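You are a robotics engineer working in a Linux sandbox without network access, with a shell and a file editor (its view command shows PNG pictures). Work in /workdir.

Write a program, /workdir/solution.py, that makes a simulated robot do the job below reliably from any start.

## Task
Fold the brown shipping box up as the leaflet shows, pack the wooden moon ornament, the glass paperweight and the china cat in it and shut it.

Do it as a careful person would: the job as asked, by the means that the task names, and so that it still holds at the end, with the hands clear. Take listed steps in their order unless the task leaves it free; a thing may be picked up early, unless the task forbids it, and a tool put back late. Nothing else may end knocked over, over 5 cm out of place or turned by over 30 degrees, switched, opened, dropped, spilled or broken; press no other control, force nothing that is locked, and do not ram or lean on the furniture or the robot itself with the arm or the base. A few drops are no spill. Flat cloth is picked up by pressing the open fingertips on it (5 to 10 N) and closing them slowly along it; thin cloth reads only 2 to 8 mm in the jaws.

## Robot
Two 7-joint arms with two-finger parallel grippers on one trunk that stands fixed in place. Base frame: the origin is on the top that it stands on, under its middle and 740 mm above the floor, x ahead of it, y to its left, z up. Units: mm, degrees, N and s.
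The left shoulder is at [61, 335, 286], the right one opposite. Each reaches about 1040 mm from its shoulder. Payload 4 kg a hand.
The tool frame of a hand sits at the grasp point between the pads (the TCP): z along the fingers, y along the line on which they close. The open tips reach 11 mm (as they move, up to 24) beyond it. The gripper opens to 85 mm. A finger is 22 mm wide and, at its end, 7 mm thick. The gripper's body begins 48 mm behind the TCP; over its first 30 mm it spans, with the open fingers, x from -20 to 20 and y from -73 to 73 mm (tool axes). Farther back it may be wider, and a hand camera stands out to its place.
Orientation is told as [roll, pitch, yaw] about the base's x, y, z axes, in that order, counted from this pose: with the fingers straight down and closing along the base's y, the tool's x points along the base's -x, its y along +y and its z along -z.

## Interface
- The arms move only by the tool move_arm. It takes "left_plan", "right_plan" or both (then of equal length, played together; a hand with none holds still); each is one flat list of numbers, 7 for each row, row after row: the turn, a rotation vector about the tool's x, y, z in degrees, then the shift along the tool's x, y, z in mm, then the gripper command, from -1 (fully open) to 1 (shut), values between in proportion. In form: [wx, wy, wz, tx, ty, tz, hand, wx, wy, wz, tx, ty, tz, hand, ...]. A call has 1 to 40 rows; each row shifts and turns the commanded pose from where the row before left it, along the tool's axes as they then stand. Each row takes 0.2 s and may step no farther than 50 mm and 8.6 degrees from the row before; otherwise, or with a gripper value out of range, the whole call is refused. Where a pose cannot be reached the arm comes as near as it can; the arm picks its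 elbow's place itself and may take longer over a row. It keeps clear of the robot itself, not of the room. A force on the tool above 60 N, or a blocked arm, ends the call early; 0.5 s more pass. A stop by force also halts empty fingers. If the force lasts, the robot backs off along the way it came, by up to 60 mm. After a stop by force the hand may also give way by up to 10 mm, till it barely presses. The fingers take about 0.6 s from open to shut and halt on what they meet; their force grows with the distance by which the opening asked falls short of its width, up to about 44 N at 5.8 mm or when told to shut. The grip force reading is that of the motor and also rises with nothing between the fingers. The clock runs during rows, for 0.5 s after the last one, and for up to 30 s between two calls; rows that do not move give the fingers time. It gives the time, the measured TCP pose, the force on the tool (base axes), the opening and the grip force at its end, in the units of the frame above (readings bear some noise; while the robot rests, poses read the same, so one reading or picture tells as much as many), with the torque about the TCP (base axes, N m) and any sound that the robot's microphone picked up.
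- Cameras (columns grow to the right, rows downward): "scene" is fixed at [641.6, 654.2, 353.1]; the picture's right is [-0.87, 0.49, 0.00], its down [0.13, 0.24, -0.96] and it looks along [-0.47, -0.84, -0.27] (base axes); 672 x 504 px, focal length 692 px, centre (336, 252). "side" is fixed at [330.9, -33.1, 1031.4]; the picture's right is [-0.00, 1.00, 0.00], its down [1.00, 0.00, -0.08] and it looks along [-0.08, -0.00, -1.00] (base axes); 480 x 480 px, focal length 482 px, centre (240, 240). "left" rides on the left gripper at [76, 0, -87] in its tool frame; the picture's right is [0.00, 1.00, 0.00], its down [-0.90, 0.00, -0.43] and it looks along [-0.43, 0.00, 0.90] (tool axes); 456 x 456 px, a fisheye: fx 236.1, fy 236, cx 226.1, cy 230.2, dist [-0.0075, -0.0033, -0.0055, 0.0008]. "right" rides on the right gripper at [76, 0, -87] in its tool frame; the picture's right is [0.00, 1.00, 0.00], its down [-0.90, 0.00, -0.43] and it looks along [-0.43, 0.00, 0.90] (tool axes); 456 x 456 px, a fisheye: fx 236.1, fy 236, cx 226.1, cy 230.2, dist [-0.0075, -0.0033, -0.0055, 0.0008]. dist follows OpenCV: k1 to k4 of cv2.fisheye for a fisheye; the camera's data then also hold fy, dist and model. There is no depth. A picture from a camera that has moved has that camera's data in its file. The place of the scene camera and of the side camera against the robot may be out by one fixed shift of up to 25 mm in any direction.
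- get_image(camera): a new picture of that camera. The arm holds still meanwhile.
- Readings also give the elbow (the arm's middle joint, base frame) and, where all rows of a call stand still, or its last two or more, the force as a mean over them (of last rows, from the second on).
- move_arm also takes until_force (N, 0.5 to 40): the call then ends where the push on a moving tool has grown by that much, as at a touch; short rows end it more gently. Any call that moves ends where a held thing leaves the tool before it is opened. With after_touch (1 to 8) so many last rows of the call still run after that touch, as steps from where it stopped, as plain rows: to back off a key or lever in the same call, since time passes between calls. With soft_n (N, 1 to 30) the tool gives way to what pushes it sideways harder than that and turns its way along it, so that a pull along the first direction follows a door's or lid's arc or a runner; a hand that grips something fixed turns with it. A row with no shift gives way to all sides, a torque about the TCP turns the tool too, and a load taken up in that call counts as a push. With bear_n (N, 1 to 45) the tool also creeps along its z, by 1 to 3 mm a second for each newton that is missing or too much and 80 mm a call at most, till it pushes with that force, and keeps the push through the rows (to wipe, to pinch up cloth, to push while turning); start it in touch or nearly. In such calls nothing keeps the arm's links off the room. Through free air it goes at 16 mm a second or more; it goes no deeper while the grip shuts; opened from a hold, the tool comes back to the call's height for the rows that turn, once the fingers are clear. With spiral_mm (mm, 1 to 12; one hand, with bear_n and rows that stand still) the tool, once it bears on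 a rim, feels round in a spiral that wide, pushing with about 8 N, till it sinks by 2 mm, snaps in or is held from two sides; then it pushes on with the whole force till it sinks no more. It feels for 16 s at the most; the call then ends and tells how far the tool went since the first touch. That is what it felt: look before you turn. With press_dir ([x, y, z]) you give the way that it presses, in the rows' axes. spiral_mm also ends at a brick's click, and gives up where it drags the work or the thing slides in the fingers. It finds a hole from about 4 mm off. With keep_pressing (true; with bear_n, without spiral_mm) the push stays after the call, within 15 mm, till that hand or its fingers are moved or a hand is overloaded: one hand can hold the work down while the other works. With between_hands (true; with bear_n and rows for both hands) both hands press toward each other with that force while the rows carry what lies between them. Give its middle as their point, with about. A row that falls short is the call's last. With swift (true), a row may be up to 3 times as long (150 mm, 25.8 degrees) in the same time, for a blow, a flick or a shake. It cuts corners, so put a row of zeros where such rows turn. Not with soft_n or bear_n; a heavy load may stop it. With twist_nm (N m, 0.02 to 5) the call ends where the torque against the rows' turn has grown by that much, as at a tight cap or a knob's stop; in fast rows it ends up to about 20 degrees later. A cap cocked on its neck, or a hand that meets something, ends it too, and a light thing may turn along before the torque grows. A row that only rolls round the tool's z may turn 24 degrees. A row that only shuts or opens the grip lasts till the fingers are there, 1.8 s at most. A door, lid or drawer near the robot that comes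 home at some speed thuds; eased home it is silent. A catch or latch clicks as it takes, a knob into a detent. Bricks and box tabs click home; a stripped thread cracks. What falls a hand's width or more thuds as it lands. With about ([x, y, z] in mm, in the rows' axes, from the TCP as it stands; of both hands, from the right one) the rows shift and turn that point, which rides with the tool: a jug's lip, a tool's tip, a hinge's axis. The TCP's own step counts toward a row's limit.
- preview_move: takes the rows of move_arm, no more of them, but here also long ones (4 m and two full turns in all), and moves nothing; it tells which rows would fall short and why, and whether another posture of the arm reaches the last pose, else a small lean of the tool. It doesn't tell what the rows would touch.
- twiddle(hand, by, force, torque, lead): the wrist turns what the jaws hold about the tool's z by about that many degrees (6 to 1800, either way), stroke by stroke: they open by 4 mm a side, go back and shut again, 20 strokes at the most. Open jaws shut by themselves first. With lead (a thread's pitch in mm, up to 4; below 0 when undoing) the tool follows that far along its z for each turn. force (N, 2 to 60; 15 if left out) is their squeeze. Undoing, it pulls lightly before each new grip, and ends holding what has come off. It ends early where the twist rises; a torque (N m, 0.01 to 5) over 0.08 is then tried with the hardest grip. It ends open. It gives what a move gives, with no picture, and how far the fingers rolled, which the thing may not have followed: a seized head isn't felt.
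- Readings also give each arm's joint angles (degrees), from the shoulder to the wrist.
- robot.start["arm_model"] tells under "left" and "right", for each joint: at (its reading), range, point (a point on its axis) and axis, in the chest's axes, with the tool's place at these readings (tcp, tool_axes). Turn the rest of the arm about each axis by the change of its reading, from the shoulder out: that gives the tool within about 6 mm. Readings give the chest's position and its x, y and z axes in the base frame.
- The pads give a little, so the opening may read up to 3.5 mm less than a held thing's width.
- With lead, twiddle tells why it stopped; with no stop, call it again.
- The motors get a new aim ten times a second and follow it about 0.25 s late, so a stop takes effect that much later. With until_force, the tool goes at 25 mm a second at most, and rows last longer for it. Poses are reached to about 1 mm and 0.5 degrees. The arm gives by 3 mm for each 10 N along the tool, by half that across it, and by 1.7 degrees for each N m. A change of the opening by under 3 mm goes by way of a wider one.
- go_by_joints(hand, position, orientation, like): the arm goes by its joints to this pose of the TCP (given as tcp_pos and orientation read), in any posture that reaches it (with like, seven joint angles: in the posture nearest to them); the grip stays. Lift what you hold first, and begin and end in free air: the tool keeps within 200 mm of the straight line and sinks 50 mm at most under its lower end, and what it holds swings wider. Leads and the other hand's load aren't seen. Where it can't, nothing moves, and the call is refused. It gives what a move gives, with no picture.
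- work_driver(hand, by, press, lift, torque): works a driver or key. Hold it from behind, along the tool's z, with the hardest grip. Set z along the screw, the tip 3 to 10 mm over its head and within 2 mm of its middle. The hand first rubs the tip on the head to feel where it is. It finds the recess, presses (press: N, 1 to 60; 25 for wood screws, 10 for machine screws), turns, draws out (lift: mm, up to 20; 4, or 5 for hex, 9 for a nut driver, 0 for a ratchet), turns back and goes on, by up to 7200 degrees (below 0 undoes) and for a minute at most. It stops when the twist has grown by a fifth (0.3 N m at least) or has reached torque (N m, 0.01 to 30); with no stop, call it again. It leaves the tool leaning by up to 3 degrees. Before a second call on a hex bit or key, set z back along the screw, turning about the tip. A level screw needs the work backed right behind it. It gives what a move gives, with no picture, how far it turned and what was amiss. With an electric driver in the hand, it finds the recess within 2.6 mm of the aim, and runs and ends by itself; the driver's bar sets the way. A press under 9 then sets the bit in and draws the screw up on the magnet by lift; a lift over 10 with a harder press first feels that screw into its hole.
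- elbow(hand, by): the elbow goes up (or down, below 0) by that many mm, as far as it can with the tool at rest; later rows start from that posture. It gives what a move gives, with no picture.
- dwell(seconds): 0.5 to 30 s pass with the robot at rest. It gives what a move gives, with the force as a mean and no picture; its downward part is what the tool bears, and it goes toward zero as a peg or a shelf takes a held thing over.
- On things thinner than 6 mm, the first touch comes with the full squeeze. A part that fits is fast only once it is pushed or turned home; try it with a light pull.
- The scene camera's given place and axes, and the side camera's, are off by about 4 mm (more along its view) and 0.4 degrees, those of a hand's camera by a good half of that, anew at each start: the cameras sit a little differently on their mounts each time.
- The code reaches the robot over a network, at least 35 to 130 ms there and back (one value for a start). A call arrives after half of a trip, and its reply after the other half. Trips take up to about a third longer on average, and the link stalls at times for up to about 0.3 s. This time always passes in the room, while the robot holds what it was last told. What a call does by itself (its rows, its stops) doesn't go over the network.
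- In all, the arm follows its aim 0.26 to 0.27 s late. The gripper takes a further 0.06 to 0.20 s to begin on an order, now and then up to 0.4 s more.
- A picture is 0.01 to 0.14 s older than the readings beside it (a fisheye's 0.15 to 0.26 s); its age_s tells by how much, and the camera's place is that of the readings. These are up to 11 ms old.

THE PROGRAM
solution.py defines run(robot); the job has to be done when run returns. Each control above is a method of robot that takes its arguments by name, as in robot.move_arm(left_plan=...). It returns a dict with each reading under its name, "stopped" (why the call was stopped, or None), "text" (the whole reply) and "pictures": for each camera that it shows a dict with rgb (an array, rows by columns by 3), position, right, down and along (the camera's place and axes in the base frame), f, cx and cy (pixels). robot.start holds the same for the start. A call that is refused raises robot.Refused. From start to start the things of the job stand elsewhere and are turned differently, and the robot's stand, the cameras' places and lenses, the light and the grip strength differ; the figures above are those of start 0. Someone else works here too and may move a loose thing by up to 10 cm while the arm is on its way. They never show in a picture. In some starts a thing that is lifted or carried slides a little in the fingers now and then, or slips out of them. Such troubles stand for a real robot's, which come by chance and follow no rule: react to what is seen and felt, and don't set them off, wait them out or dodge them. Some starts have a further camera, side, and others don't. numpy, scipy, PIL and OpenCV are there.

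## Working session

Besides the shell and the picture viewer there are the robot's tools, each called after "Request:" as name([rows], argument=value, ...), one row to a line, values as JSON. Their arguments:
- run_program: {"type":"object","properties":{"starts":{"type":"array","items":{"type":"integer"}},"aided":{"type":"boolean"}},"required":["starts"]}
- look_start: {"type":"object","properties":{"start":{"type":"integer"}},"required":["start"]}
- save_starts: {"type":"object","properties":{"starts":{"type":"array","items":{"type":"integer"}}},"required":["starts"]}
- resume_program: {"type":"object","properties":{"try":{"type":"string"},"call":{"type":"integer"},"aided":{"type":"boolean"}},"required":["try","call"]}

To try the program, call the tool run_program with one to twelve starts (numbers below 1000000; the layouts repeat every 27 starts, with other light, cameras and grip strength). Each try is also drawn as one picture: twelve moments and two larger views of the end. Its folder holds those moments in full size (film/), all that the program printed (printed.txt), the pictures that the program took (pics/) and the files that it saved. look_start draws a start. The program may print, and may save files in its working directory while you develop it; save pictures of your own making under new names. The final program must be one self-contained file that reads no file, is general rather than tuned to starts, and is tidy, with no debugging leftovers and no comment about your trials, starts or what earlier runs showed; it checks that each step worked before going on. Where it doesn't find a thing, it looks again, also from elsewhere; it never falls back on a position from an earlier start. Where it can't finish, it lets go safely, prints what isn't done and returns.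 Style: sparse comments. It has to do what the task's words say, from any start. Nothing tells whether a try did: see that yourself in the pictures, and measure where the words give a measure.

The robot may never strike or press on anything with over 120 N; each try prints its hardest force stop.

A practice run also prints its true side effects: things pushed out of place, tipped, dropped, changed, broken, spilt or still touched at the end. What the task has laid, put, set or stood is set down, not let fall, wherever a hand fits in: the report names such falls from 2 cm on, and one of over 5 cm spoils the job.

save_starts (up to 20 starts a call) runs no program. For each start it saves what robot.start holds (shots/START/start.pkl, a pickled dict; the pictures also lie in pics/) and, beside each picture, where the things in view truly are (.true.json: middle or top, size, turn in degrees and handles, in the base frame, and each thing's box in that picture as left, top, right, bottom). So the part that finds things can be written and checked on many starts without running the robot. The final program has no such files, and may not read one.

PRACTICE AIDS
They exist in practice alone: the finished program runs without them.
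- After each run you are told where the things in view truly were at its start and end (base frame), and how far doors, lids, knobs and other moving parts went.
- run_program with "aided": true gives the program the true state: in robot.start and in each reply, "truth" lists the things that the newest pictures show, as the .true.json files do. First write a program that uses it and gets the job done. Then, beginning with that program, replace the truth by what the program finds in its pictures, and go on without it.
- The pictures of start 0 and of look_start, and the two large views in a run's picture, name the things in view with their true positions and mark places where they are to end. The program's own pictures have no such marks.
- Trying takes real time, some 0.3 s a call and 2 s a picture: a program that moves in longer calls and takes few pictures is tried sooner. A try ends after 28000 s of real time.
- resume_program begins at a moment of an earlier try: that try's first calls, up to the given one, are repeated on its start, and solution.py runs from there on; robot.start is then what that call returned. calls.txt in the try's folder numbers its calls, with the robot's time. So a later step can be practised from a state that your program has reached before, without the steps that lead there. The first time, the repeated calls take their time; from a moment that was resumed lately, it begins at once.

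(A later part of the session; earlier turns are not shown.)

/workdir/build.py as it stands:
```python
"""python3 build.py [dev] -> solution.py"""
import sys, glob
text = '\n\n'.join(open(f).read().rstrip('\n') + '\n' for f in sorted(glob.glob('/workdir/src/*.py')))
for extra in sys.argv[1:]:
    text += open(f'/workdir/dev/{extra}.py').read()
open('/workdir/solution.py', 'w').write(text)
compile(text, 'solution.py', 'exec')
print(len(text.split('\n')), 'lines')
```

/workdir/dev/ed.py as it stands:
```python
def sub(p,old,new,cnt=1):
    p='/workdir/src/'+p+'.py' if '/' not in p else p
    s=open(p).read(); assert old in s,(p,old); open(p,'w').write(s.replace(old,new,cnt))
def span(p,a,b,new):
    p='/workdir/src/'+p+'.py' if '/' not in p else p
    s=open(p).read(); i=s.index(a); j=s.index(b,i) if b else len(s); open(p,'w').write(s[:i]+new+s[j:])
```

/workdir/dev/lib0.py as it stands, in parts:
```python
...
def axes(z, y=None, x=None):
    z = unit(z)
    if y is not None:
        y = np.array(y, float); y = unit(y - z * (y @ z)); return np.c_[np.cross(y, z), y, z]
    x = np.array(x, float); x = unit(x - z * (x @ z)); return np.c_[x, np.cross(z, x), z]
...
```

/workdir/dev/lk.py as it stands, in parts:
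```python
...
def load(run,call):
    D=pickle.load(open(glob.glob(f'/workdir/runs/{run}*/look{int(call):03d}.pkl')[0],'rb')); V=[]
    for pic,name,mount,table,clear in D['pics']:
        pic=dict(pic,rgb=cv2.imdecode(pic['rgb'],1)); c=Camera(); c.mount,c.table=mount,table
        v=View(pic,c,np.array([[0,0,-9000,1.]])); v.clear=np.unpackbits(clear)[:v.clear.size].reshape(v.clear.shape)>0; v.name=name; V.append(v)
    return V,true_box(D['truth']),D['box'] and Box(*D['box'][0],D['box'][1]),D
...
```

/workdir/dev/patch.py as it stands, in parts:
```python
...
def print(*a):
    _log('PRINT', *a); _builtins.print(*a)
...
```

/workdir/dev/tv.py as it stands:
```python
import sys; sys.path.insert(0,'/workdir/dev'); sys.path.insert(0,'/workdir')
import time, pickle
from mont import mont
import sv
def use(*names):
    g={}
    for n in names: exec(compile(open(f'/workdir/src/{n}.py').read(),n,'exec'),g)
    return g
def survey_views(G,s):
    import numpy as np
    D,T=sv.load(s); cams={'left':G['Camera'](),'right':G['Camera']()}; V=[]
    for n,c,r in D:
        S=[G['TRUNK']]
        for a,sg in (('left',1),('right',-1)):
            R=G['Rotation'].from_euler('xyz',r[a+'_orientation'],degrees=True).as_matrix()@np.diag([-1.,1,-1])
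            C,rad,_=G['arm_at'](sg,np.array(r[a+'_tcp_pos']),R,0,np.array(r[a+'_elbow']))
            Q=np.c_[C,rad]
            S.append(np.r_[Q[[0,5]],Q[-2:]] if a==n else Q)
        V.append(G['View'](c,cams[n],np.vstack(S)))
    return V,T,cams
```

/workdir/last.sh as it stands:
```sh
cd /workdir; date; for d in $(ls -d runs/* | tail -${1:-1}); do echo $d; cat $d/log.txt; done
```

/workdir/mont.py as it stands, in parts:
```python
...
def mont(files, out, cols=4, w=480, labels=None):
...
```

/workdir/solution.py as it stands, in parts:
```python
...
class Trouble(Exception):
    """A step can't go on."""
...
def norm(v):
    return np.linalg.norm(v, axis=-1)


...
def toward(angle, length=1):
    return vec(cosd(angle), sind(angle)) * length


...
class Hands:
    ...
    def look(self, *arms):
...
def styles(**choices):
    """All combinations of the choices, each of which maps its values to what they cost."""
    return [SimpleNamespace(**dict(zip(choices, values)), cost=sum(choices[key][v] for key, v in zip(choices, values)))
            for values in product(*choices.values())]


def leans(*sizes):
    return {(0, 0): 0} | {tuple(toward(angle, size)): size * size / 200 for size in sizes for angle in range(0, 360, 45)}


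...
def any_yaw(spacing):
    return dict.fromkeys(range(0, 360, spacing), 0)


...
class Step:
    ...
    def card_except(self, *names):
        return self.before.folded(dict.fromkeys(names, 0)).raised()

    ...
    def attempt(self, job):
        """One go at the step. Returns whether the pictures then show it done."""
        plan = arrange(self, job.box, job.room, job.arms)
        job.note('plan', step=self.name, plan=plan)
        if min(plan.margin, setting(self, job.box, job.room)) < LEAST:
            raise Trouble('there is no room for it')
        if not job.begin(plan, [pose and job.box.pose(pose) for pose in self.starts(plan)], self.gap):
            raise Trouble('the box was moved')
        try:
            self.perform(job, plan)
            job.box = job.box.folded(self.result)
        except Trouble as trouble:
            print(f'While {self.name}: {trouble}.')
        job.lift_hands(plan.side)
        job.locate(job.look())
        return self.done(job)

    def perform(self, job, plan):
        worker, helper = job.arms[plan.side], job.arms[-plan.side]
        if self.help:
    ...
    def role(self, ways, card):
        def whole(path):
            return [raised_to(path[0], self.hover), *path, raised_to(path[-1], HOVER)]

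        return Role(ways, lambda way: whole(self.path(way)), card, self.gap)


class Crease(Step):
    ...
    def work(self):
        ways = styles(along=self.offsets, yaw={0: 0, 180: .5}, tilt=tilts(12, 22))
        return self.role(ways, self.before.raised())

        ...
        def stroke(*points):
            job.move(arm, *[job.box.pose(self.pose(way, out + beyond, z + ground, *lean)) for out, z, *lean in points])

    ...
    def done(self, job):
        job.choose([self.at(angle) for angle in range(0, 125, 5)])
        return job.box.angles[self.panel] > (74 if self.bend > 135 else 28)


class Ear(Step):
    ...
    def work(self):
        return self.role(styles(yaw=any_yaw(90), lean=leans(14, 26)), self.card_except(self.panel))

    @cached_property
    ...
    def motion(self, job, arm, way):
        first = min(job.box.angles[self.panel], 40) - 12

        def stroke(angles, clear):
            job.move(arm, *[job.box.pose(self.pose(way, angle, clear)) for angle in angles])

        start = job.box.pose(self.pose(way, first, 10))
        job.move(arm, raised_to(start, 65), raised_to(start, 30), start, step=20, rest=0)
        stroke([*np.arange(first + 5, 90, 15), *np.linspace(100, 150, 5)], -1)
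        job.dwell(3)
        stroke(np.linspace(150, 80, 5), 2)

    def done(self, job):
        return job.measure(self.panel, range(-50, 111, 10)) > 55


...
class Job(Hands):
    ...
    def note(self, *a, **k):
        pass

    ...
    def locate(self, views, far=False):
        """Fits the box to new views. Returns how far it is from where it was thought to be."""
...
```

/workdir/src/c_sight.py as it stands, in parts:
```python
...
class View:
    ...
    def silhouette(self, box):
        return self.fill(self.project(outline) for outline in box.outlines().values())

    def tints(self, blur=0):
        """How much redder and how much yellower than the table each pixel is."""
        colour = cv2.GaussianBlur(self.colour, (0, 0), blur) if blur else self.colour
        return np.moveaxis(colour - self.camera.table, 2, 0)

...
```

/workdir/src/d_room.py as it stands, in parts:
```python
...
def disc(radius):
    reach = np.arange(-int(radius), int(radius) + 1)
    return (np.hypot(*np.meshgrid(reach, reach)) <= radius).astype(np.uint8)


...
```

```bash
cd /workdir/dev; python3 - <<'EOF'
from ed import *
sub('g_steps', """        return self.role(styles(yaw=any_yaw(90), lean=leans(14, 26)), self.card_except(self.panel))
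""", """        # A hand that leans onto the ear's top edge tips the wall, and the ear then digs into the card below.
        away = {lean: cost for lean, cost in leans(14, 26).items() if toward(15) * (self.across, self.end) @ lean >= 0}
        return self.role(styles(yaw={0: 0, 90: 1, 180: 0, 270: 1}, lean=away), self.card_except(self.panel))
""")
sub('g_steps', """        stroke([*np.arange(first + 5, 90, 15), *np.linspace(100, 150, 5)], -1)
""", """        stroke(np.linspace(first + 5, max(30, first + 10), 5), -1)
        job.note('ear', force=job.box.axes.T @ arm.force)
        if norm(arm.force) > 7:
            stroke([15, 0], 6)
            raise Trouble('the ear caught on the card')
        stroke(np.linspace(45, 150, 9), -1)
""")
sub('g_steps', """        job.locate(job.look())
        return self.done(job)

    def perform""", """        job.locate(job.look())
        self.work.costs[self.work.ways.index(plan.work)] += 4
        return self.done(job)

    def perform""")
EOF
cat >> patch.py <<'EOF'
_all_steps = all_steps
def all_steps(things):
    return _all_steps(things)[:globals().get('GROUPS')]
EOF
cd ..; python3 build.py patch; echo "GROUPS = 3" >> solution.py
```

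```text
2061 lines
```

Request:
run_program(starts=[48,17], aided=true)

```text
start 48: the program ran to its end; ended at 447 s after 266 calls; force stops 0; side effects: none; picture: runs/052_start48/film.png
truly, at the start (base frame, mm): brown shipping box middle [199.0, 119.0, 2.0], turned -34.0 degrees; wooden moon ornament middle [104.0, 557.0, 14.0], turned 116.0 degrees; brown shipping box inside top [200.0, 121.0, 3.0], turned -34.0 degrees; glass paperweight middle [249.0, 530.0, 16.0], turned -83.0 degrees; china cat middle [314.0, 630.0, 14.0], turned 141.0 degrees; brown shipping box right side middle [300.0, 52.0, 2.0], turned to 0.0 degrees (shut 90.0, open 0.0); brown shipping box right back ear middle [355.0, 134.0, 2.0], turned to 0.0 degrees (shut 90.0, open 0.0); brown shipping box right front ear middle [244.0, -33.0, 2.0], turned to -0.0 degrees (shut 90.0, open 0.0); brown shipping box right lid wing middle [400.0, 221.0, 2.0], turned to 0.0 degrees (shut 90.0, open 0.0); wide tower middle [105.0, 820.0, 47.0], turned 90.0 degrees; brown shipping box back wall middle [254.0, 202.0, 2.0], turned to -0.0 degrees (shut 90.0, open 0.0); model tree middle [185.0, 820.0, 22.0], turned 90.0 degrees; brown shipping box front wall middle [144.0, 37.0, 2.0], turned to -0.0 degrees (shut 90.0, open 0.0); brown shipping box wall top middle [130.0, 15.0, 2.0], turned to -0.0 degrees (shut 90.0, open 0.0); brown shipping box lid middle [306.0, 280.0, 2.0], turned to -0.0 degrees (shut 90.0, open 0.0); brown shipping box inner wall middle [116.0, -6.0, 2.0], turned to 0.0 degrees (shut 90.0, open 0.0)
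truly, at the end (base frame, mm): brown shipping box middle [262.0, 142.0, 2.0], turned -44.0 degrees; wooden moon ornament middle [104.0, 557.0, 14.0], turned 116.0 degrees; brown shipping box inside top [263.0, 143.0, 3.0], turned -44.0 degrees; glass paperweight middle [249.0, 530.0, 16.0], turned -83.0 degrees; china cat middle [314.0, 630.0, 14.0], turned 141.0 degrees; brown shipping box right back ear middle [369.0, 143.0, 27.0], turned to 84.7 degrees (shut 90.0, open 0.0); brown shipping box left back ear middle [257.0, 249.0, 27.0], turned to 87.5 degrees (shut 90.0, open 0.0); brown shipping box right side middle [335.0, 71.0, 24.0], turned to 82.1 degrees (shut 90.0, open 0.0); brown shipping box inner wall middle [176.0, 53.0, 59.0], turned to 1.4 degrees (shut 90.0, open 0.0); brown shipping box back wall middle [330.0, 214.0, 2.0], turned to 0.0 degrees (shut 90.0, open 0.0); brown shipping box right front ear middle [264.0, 37.0, 28.0], turned to 88.7 degrees (shut 90.0, open 0.0); brown shipping box left side middle [188.0, 212.0, 24.0], turned to 82.0 degrees (shut 90.0, open 0.0); brown shipping box wall top middle [187.0, 64.0, 39.0], turned to 1.4 degrees (shut 90.0, open 0.0); brown shipping box left front ear middle [157.0, 139.0, 28.0], turned to 87.8 degrees (shut 90.0, open 0.0); brown shipping box front wall middle [199.0, 76.0, 19.0], turned to 50.0 degrees (shut 90.0, open 0.0); brown shipping box lid middle [395.0, 282.0, 2.0], turned to -0.0 degrees (shut 90.0, open 0.0)
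truly, parts that move: brown shipping box right side turns from 90 (shut) to 0 (open) degrees: 0 at the start, 0 to 153.2 on the way, 82.1 at the end; brown shipping box right back ear turns from 90 (shut) to 0 (open) degrees: 0 at the start, -54.1 to 148.4 on the way, 84.7 at the end; brown shipping box right front ear turns from 90 (shut) to 0 (open) degrees: -0 at the start, -54.2 to 155.2 on the way, 88.7 at the end; brown shipping box right lid wing turns from 90 (shut) to 0 (open) degrees: 0 at the start, 0 to 0 on the way, 0 at the end; brown shipping box back wall turns from 90 (shut) to 0 (open) degrees: -0 at the start, -0 to 0.2 on the way, 0 at the end; brown shipping box front wall turns from 90 (shut) to 0 (open) degrees: -0 at the start, -0 to 89.1 on the way, 50 at the end; brown shipping box wall top turns from 90 (shut) to 0 (open) degrees: -0 at the start, -0.1 to 10.5 on the way, 1.4 at the end; brown shipping box lid turns from 90 (shut) to 0 (open) degrees: -0 at the start, -0.2 to -0 on the way, -0 at the end
Before raising the front: an arm cannot follow its way.
The box is folded, packed and shut.

start 17: the program ran to its end; ended at 358 s after 198 calls; force stops 0; side effects: none; picture: runs/052_start17/film.png
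truly, at the start (base frame, mm): brown shipping box middle [184.0, 147.0, 2.0], turned -10.0 degrees; wooden moon ornament middle [158.0, 597.0, 14.0], turned -8.0 degrees; brown shipping box inside top [184.0, 149.0, 3.0], turned -10.0 degrees; glass paperweight middle [352.0, 532.0, 16.0], turned -74.0 degrees; china cat middle [261.0, 494.0, 14.0], turned 14.0 degrees; brown shipping box right front ear middle [286.0, 26.0, 2.0], turned to -0.0 degrees (shut 90.0, open 0.0); brown shipping box right side middle [304.0, 127.0, 2.0], turned to 0.0 degrees (shut 90.0, open 0.0); brown shipping box front wall middle [167.0, 50.0, 2.0], turned to -0.0 degrees (shut 90.0, open 0.0); brown shipping box wall top middle [163.0, 24.0, 2.0], turned to -0.0 degrees (shut 90.0, open 0.0); brown shipping box inner wall middle [158.0, -1.0, 2.0], turned to 0.0 degrees (shut 90.0, open 0.0); brown shipping box right back ear middle [321.0, 224.0, 2.0], turned to 0.0 degrees (shut 90.0, open 0.0); brown shipping box lid flap middle [232.0, 426.0, 2.0], turned to 0.0 degrees (shut 90.0, open 0.0); brown shipping box right lid wing middle [328.0, 322.0, 2.0], turned to 0.0 degrees (shut 90.0, open 0.0); brown shipping box back wall middle [201.0, 245.0, 2.0], turned to -0.0 degrees (shut 90.0, open 0.0); model tree middle [235.0, 770.0, 22.0], turned 90.0 degrees; brown shipping box lid middle [217.0, 338.0, 2.0], turned to 0.0 degrees (shut 90.0, open 0.0)
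truly, at the end (base frame, mm): brown shipping box middle [265.0, 66.0, 2.0], turned -1.0 degrees; wooden moon ornament middle [158.0, 597.0, 14.0], turned -8.0 degrees; brown shipping box inside top [265.0, 68.0, 3.0], turned -1.0 degrees; glass paperweight middle [352.0, 532.0, 16.0], turned -74.0 degrees; china cat middle [261.0, 494.0, 14.0], turned 14.0 degrees; brown shipping box inner wall middle [264.0, -58.0, 59.0], turned to 1.4 degrees (shut 90.0, open 0.0); brown shipping box right back ear middle [341.0, 140.0, 25.0], turned to 86.3 degrees (shut 90.0, open 0.0); brown shipping box right side middle [365.0, 65.0, 24.0], turned to 86.7 degrees (shut 90.0, open 0.0); brown shipping box wall top middle [264.0, -43.0, 38.0], turned to 3.7 degrees (shut 90.0, open 0.0); brown shipping box back wall middle [266.0, 165.0, 2.0], turned to 0.1 degrees (shut 90.0, open 0.0); brown shipping box left back ear middle [191.0, 140.0, 25.0], turned to 89.2 degrees (shut 90.0, open 0.0); brown shipping box right lid wing middle [379.0, 261.0, 2.0], turned to 0.1 degrees (shut 90.0, open 0.0); brown shipping box right front ear middle [336.0, -8.0, 26.0], turned to 90.4 degrees (shut 90.0, open 0.0); brown shipping box lid middle [267.0, 259.0, 2.0], turned to -0.1 degrees (shut 90.0, open 0.0); brown shipping box front wall middle [264.0, -26.0, 19.0], turned to 48.9 degrees (shut 90.0, open 0.0); brown shipping box left side middle [165.0, 67.0, 24.0], turned to 87.1 degrees (shut 90.0, open 0.0)
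truly, parts that move: brown shipping box right front ear turns from 90 (shut) to 0 (open) degrees: -0 at the start, -38.4 to 157.2 on the way, 90.4 at the end; brown shipping box right side turns from 90 (shut) to 0 (open) degrees: 0 at the start, 0 to 149.1 on the way, 86.7 at the end; brown shipping box front wall turns from 90 (shut) to 0 (open) degrees: -0 at the start, -0.1 to 90 on the way, 48.9 at the end; brown shipping box wall top turns from 90 (shut) to 0 (open) degrees: -0 at the start, -0.1 to 12.8 on the way, 3.7 at the end; brown shipping box inner wall turns from 90 (shut) to 0 (open) degrees: 0 at the start, 0 to 9.4 on the way, 1.4 at the end; brown shipping box right back ear turns from 90 (shut) to 0 (open) degrees: 0 at the start, -38.3 to 150.7 on the way, 86.3 at the end; brown shipping box lid flap turns from 90 (shut) to 0 (open) degrees: 0 at the start, 0 to 0.1 on the way, 0.1 at the end; brown shipping box right lid wing turns from 90 (shut) to 0 (open) degrees: 0 at the start, 0 to 0.1 on the way, 0.1 at the end
The box is folded, packed and shut.
```

```bash
cd /workdir; bash last.sh 2 | grep -v -E 'locate|choose' | sed -E 's/\[[^]]*\] TRUE/TRUE/; s/plan=\{score=[^ ]* //' | cut -c1-190
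```

```text
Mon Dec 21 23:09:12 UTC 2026
runs/052_start17
#19 32s survey box=[183 147 350.3] front=425 things=([156 596 80],[352 535 0],[262 496 0]) true=((158,597,14),(352,532,16),(261,494,14)) TRUE [184 147 -10.0]
#19 32s plan step=folding the right side up margin=19.2 side=-1 work={along=0 yaw=0 tilt=0} help={spot=(-60,-45) yaw=0 lean=(-0,-20)}} 
#35 68s edge beyond=-2.1 give=14.4 ground=0.18 force=19.5 
#45 89s DONE folding the right side up TRUE [182 148 -9.0 RS=87 RFE=-18 RBE=-18]
#45 89s place place=(261,66,361) promise=15.2 now=-0.05 step=folding the left side up 
#45 89s slide place=(261,66,361) stop=(261,66,361) margin=20.0 side=-1 work={spot=(100,0) turn=0 lean=0} help={spot=1}} 
#61 143s plan step=folding the left side up margin=20.0 side=-1 work={along=0 yaw=0 tilt=-12} help={spot=(60,-0) yaw=0 lean=(14,14)}} 
#77 166s edge beyond=-8.7 give=13.3 ground=0.91 force=21.1 
#87 187s DONE folding the left side up TRUE [265 66 -1.0 RS=87 LS=90 RFE=-18 LFE=-30 RBE=-18 LBE=-31]
#87 187s plan step=folding the right back ear in margin=19.5 side=1 work={yaw=0 lean=(10,10)} help={spot=(0,-150) yaw=180 lean=(0,0)}} 
#98 203s ear force=(1,0,0) 
#106 216s DONE folding the right back ear in TRUE [265 66 -1.0 RS=84 LS=90 RFE=-18 LFE=-30 RBE=86 LBE=-31]
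#106 216s plan step=folding the right front ear in margin=19.4 side=1 work={yaw=0 lean=(14,0)} help={spot=(0,-150) yaw=180 lean=(0,0)}} 
#118 232s ear force=(0,-0,-0) 
#126 246s DONE folding the right front ear in TRUE [265 66 -1.0 RS=87 LS=90 RFE=90 LFE=-30 RBE=86 LBE=-30]
#126 246s plan step=folding the left back ear in margin=20.0 side=-1 work={yaw=90 lean=(0,0)} help={spot=(0,220) yaw=0 lean=(20,0)}} 
#137 262s ear force=(-0,0,0) 
#145 275s DONE folding the left back ear in TRUE [265 66 -1.0 RS=87 LS=84 RFE=90 LFE=-30 RBE=86 LBE=89]
#145 275s plan step=folding the left front ear in margin=20.0 side=1 work={yaw=0 lean=(-0,-14)} help={spot=(60,-150) yaw=0 lean=(20,0)}} 
#159 294s ear force=(-0,-0,0) 
#167 307s DONE folding the left front ear in TRUE [265 66 -1.0 RS=87 LS=87 RFE=90 LFE=89 RBE=86 LBE=89]
#167 307s plan step=raising the front margin=16.1 side=-1 work={hand=1 yaw=-90 lean=0} help={spot=(0,50) yaw=0 lean=(0,0)}} 
#184 330s front edge y=-170 force=4.7 push=4.2 ground=0.51 
#196 349s DONE raising the front TRUE [265 66 -1.0 RS=87 LS=87 RFE=90 LFE=89 RBE=86 LBE=89 FW=49 WT=4 IW=1]
#196 349s PRINT The box is folded, packed and shut.
#198 358s END TRUE [265 66 -1.0 RS=87 LS=87 RFE=90 LFE=89 RBE=86 LBE=89 FW=49 WT=4 IW=1] cpu 116
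runs/052_start48
#19 30s survey box=[198 119 326.4] front=395 things=([105 560 30],[248 532 0],[312 630 154]) true=((104,557,14),(249,530,16),(314,630,14)) TRUE [199 119 -34.0]
#19 30s plan step=folding the right side up margin=20.0 side=-1 work={along=0 yaw=0 tilt=0} help={spot=(-60,0) yaw=180 lean=(-0,-20)}} 
#34 63s edge beyond=-2.3 give=14.9 ground=0.18 force=21.7 
#44 84s DONE folding the right side up TRUE [197 121 -34.0 RS=90 RFE=-28 RBE=-28]
#44 84s plan step=folding the left side up margin=18.3 side=-1 work={along=0 yaw=0 tilt=12} help={spot=(60,-0) yaw=270 lean=(0,0)}} 
#64 116s edge beyond=-11.5 give=17.0 ground=0.91 force=20.9 
#74 136s DONE folding the left side up TRUE [205 114 -34.0 RS=90 LS=86 RFE=-28 LFE=-13 RBE=-28 LBE=-13]
#74 136s plan step=folding the right back ear in margin=20.0 side=1 work={yaw=0 lean=(0,14)} help={spot=(0,-30) yaw=180 lean=(0,0)}} 
#88 158s ear force=(0,1,-0) 
#96 170s DONE folding the right back ear in TRUE [205 115 -34.0 RS=86 LS=86 RFE=-28 LFE=-13 RBE=85 LBE=-13]
#96 170s plan step=folding the right front ear in margin=20.0 side=-1 work={yaw=180 lean=(14,0)} help={spot=(0,220) yaw=0 lean=(0,20)}} 
#108 186s ear force=(0,-0,-0) 
#116 199s DONE folding the right front ear in TRUE [205 115 -34.0 RS=87 LS=86 RFE=89 LFE=-13 RBE=85 LBE=-13]
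#116 199s plan step=folding the left front ear in margin=11.2 side=-1 work={yaw=90 lean=(0,0)} help={spot=(0,220) yaw=0 lean=(0,0)}} 
#127 215s ear force=(-1,-0,0) 
#135 228s DONE folding the left front ear in TRUE [205 115 -34.0 RS=87 LS=82 RFE=89 LFE=88 RBE=85 LBE=-13]
#135 228s place place=(254,134,316) promise=14.0 now=-46.0 step=folding the left back ear in 
#135 228s slide place=(254,134,316) stop=(254,134,316) margin=20.0 side=-1 work={spot=(-103,0) turn=0 lean=0} help={spot=1}} 
#147 269s plan step=folding the left back ear in margin=20.0 side=1 work={yaw=0 lean=(0,26)} help={spot=(0,-150) yaw=90 lean=(0,0)}} 
#158 283s ear force=(-1,0,-0) 
#166 296s DONE folding the left back ear in TRUE [258 137 -44.0 RS=87 LS=82 RFE=89 LFE=88 RBE=85 LBE=88]
#166 296s plan step=raising the front margin=19.7 side=1 work={hand=1 yaw=-90 lean=0} help={spot=(40,50) yaw=90 lean=(20,0)}} 
#171 302s preview_move left hand would fall short: row 11, 12 (row 11: the arm would meet the other arm; short by 23.0 mm and 5.0 degrees; another posture of the arm reaches the last pose)
#172 302s preview_move left hand would fall short: row 11, 12 (row 11: the arm would meet the other arm; short by 23.0 mm and 5.0 degrees; another posture of the arm reaches the last pose)
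#172 302s PRINT Before raising the front: an arm cannot follow its way.
#176 306s plan step=raising the front margin=20.0 side=1 work={hand=1 yaw=-90 lean=0} help={spot=(40,50) yaw=90 lean=(20,0)}} 
#195 333s front edge y=-164 force=4.4 push=10.4 ground=0.41 
#207 352s FAILED raising the front TRUE [260 139 -44.0 RS=82 LS=82 RFE=89 LFE=88 RBE=85 LBE=88 FW=45 WT=1 IW=1]
#207 352s plan step=raising the front margin=19.5 side=1 work={hand=1 yaw=-90 lean=0} help={spot=(40,50) yaw=90 lean=(20,0)}} 
#226 375s front edge y=-162 force=1.3 push=14.7 ground=0.31 
#238 394s FAILED raising the front TRUE [261 142 -44.0 RS=82 LS=82 RFE=89 LFE=88 RBE=85 LBE=88 FW=47 WT=1 IW=1]
#238 394s plan step=raising the front margin=16.9 side=-1 work={hand=1 yaw=90 lean=0} help={spot=(0,50) yaw=180 lean=(0,20)}} 
#239 394s preview_move left hand would fall short: row 4, 5, 6, 7, 8, 9, 10, 11, 12, 13, 14, 15 (row 4: the arm would meet the other arm; short by 33.0 mm and 7.0 degrees; another posture of
#240 394s preview_move left hand would fall short: row 4, 5, 6, 7, 8, 9, 10, 11, 12, 13, 14, 15 (row 4: the arm would meet the other arm; short by 33.0 mm and 7.0 degrees; another posture of
#241 394s preview_move left hand would fall short: row 4 (row 4: the arm would meet the other arm; short by 22.0 mm and 4.0 degrees; another posture of the arm reaches the last pose)
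#242 394s preview_move left hand would fall short: row 4 (row 4: the arm would meet the other arm; short by 22.0 mm and 4.0 degrees; another posture of the arm reaches the last pose)
#264 437s DONE raising the front TRUE [262 142 -44.0 RS=82 LS=82 RFE=89 LFE=88 RBE=85 LBE=88 FW=50 WT=1 IW=1]
#264 437s PRINT The box is folded, packed and shut.
#266 446s END TRUE [262 142 -44.0 RS=82 LS=82 RFE=89 LFE=88 RBE=85 LBE=88 FW=50 WT=1 IW=1] cpu 91
```

```bash
cd /workdir/dev; grep -E '^#(207|238|264) ' ../runs/052_start48/log.txt | cut -c1-200; grep -E '^#(171|239|241) ' ../runs/052_start48/log.txt; python3 lk.py 052_start48 207 207p
```

```text
#207 352s locate box=[261 138 316.1 RS=82 LS=84 RFE=93 LFE=90 RBE=83 LBE=90 FW=48 WT=2 IW=1] share=0.52 TRUE [260 139 -44.0 RS=82 LS=82 RFE=89 LFE=88 RBE=85 LBE=88 FW=45 WT=1 IW=1]
#207 352s choose scores=(-2374,-1320,-792,0,-369,-1305,-1834,-2374,-3483,-4446,-4662,-4528,-4600) 
#207 352s locate box=[261 138 316.1 RS=82 LS=84 RFE=93 LFE=90 RBE=83 LBE=90 FW=16 WT=2 IW=1] share=0.70 TRUE [260 139 -44.0 RS=82 LS=82 RFE=89 LFE=88 RBE=85 LBE=88 FW=45 WT=1 IW=1]
#207 352s FAILED raising the front [261 138 316.1 RS=82 LS=84 RFE=93 LFE=90 RBE=83 LBE=90 FW=16 WT=2 IW=1] TRUE [260 139 -44.0 RS=82 LS=82 RFE=89 LFE=88 RBE=85 LBE=88 FW=45 WT=1 IW=1]
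#207 352s plan step=raising the front plan={score=12.2 margin=19.5 side=1 work={hand=1 yaw=-90 lean=0} help={spot=(40,50) yaw=90 lean=(20,0)}} 
#238 394s locate box=[262 141 316.2 RS=82 LS=83 RFE=93 LFE=90 RBE=83 LBE=90 FW=48 WT=2 IW=1] share=0.52 TRUE [261 142 -44.0 RS=82 LS=82 RFE=89 LFE=88 RBE=85 LBE=88 FW=47 WT=1 IW=1]
#238 394s choose scores=(-1674,-1189,-817,0,-609,-1180,-2633,-1674,-2900,-3967,-4251,-4031,-3971) 
#238 394s locate box=[262 141 316.2 RS=82 LS=83 RFE=93 LFE=89 RBE=83 LBE=90 FW=16 WT=2 IW=1] share=0.69 TRUE [261 142 -44.0 RS=82 LS=82 RFE=89 LFE=88 RBE=85 LBE=88 FW=47 WT=1 IW=1]
#238 394s FAILED raising the front [262 141 316.2 RS=82 LS=83 RFE=93 LFE=89 RBE=83 LBE=90 FW=16 WT=2 IW=1] TRUE [261 142 -44.0 RS=82 LS=82 RFE=89 LFE=88 RBE=85 LBE=88 FW=47 WT=1 IW=1]
#238 394s plan step=raising the front plan={score=11.9 margin=16.9 side=-1 work={hand=1 yaw=90 lean=0} help={spot=(0,50) yaw=180 lean=(0,20)}} 
#264 437s locate box=[261 142 316.3 RS=82 LS=82 RFE=93 LFE=90 RBE=83 LBE=90 FW=50 WT=2 IW=1] share=0.95 TRUE [262 142 -44.0 RS=82 LS=82 RFE=89 LFE=88 RBE=85 LBE=88 FW=50 WT=1 IW=1]
#264 437s choose scores=(0,-14268,-14664,-15894,-14875,-12831,-8551,-1205,-7740,-11316,-14808,-18536,-20940) 
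#264 437s locate box=[261 142 316.3 RS=82 LS=83 RFE=93 LFE=90 RBE=83 LBE=90 FW=50 WT=2 IW=1] share=0.91 TRUE [262 142 -44.0 RS=82 LS=82 RFE=89 LFE=88 RBE=85 LBE=88 FW=50 WT=1 IW=1]
#264 437s DONE raising the front [261 142 316.3 RS=82 LS=83 RFE=93 LFE=90 RBE=83 LBE=90 FW=50 WT=2 IW=1] TRUE [262 142 -44.0 RS=82 LS=82 RFE=89 LFE=88 RBE=85 LBE=88 FW=50 WT=1 IW=1]
#264 437s PRINT The box is folded, packed and shut.
#171 302s preview_move left hand would fall short: row 11, 12 (row 11: the arm would meet the other arm; short by 23.0 mm and 5.0 degrees; another posture of the arm reaches the last pose)
#239 394s preview_move left hand would fall short: row 4, 5, 6, 7, 8, 9, 10, 11, 12, 13, 14, 15 (row 4: the arm would meet the other arm; short by 33.0 mm and 7.0 degrees; another posture of the arm reaches the last pose)
#241 394s preview_move left hand would fall short: row 4 (row 4: the arm would meet the other arm; short by 22.0 mm and 4.0 degrees; another posture of the arm reaches the last pose)
```

View /workdir/m1.png

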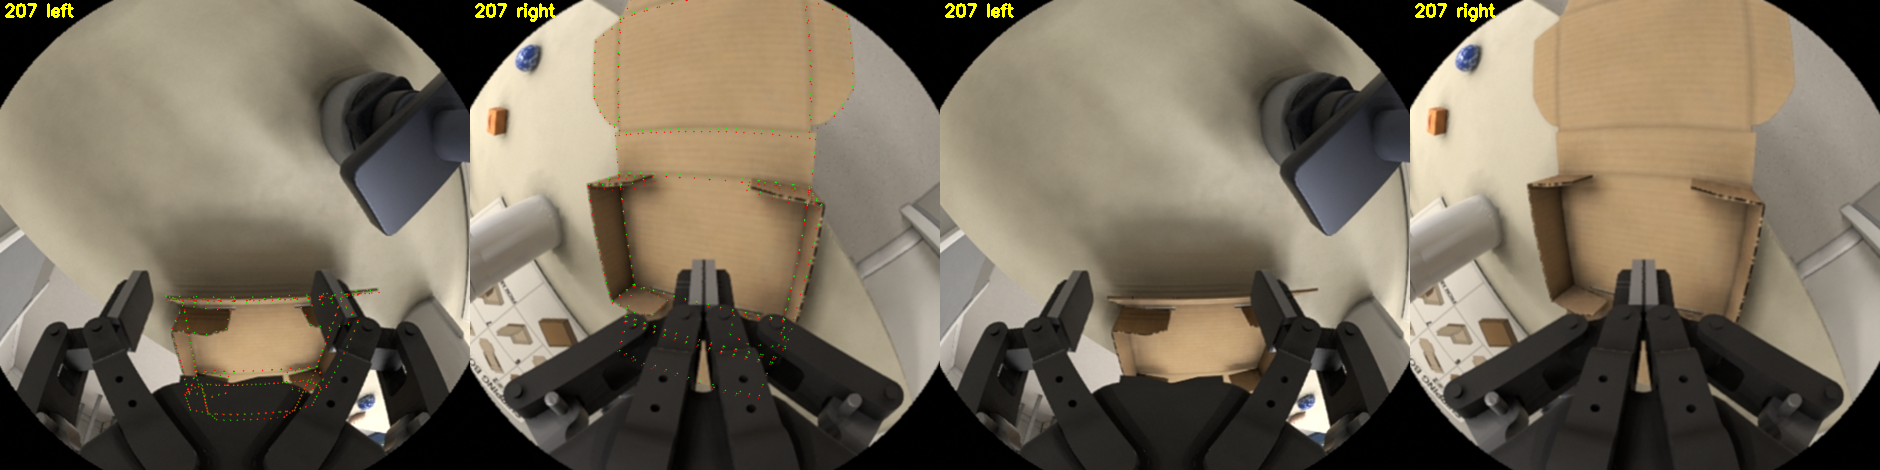

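```bash
cd /workdir/dev; cat > t12.py <<'EOF'
from lk import *
ims=[]
for run,c in [a.split(':') for a in sys.argv[1:]]:
    V,t,b,D=load(run,c)
    for v in V:
        red,yel=v.tints()
        s=v.silhouette(t or b); inner=cv2.erode(s,disc(4))*v.clear>0; ring=(cv2.dilate(s,disc(30))>cv2.dilate(s,disc(5)))&v.clear
        print(run,c,v.name,'table',v.camera.table.round(3),'card red',np.percentile(red[inner],[5,25,50,75,95]).round(3),'yel',np.percentile(yel[inner],[5,50,95]).round(3),'| ring red',np.percentile(red[ring],[5,25,50,75,95]).round(3),'yel',np.percentile(yel[ring],[5,50,95]).round(3))
        im=cv2.applyColorMap(np.clip((red+.05)/.3*255,0,255).astype(np.uint8),cv2.COLORMAP_TURBO); im[~v.clear]=0
        ims.append(im)
mont(ims,'/workdir/m1.png',4,456)
EOF
python3 t12.py 052_start48:207 052_start17:196 050_start40:223 050_start40:364
```

```text
052_start48 207 left table [0.053 0.135] card red [0.114 0.121 0.13  0.146 0.264] yel [0.112 0.155 0.361] | ring red [-0.008 -0.001  0.023  0.074  0.09 ] yel [-0.08   0.03   0.132]
052_start48 207 right table [0.059 0.142] card red [0.109 0.117 0.121 0.129 0.182] yel [0.13  0.152 0.199] | ring red [-0.01  -0.005 -0.     0.006  0.02 ] yel [-0.07  -0.01   0.045]
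052_start17 196 left table [0.075 0.153] card red [0.112 0.121 0.131 0.151 0.179] yel [0.14  0.164 0.207] | ring red [-0.011 -0.004 -0.     0.005  0.016] yel [-0.047  0.002  0.041]
052_start17 196 right table [0.069 0.145] card red [0.121 0.132 0.146 0.16  0.221] yel [0.155 0.179 0.353] | ring red [-0.009 -0.003  0.022  0.038  0.056] yel [-0.041  0.044  0.118]
050_start40 223 left table [0.017 0.127] card red [0.125 0.14  0.154 0.163 0.181] yel [0.143 0.175 0.205] | ring red [-0.006 -0.001  0.002  0.004  0.008] yel [-0.02  -0.001  0.011]
050_start40 223 right table [0.029 0.132] card red [0.117 0.13  0.139 0.148 0.211] yel [0.143 0.168 0.273] | ring red [-0.014 -0.009 -0.002  0.003  0.008] yel [-0.075 -0.012  0.031]
050_start40 364 left table [0.017 0.127] card red [0.117 0.128 0.139 0.154 0.197] yel [0.139 0.167 0.233] | ring red [-0.016 -0.009 -0.     0.004  0.009] yel [-0.077 -0.013  0.015]
050_start40 364 right table [0.029 0.132] card red [0.134 0.144 0.155 0.176 0.21 ] yel [0.147 0.177 0.258] | ring red [-0.001  0.002  0.005  0.01   0.036] yel [-0.009  0.009  0.052]
```

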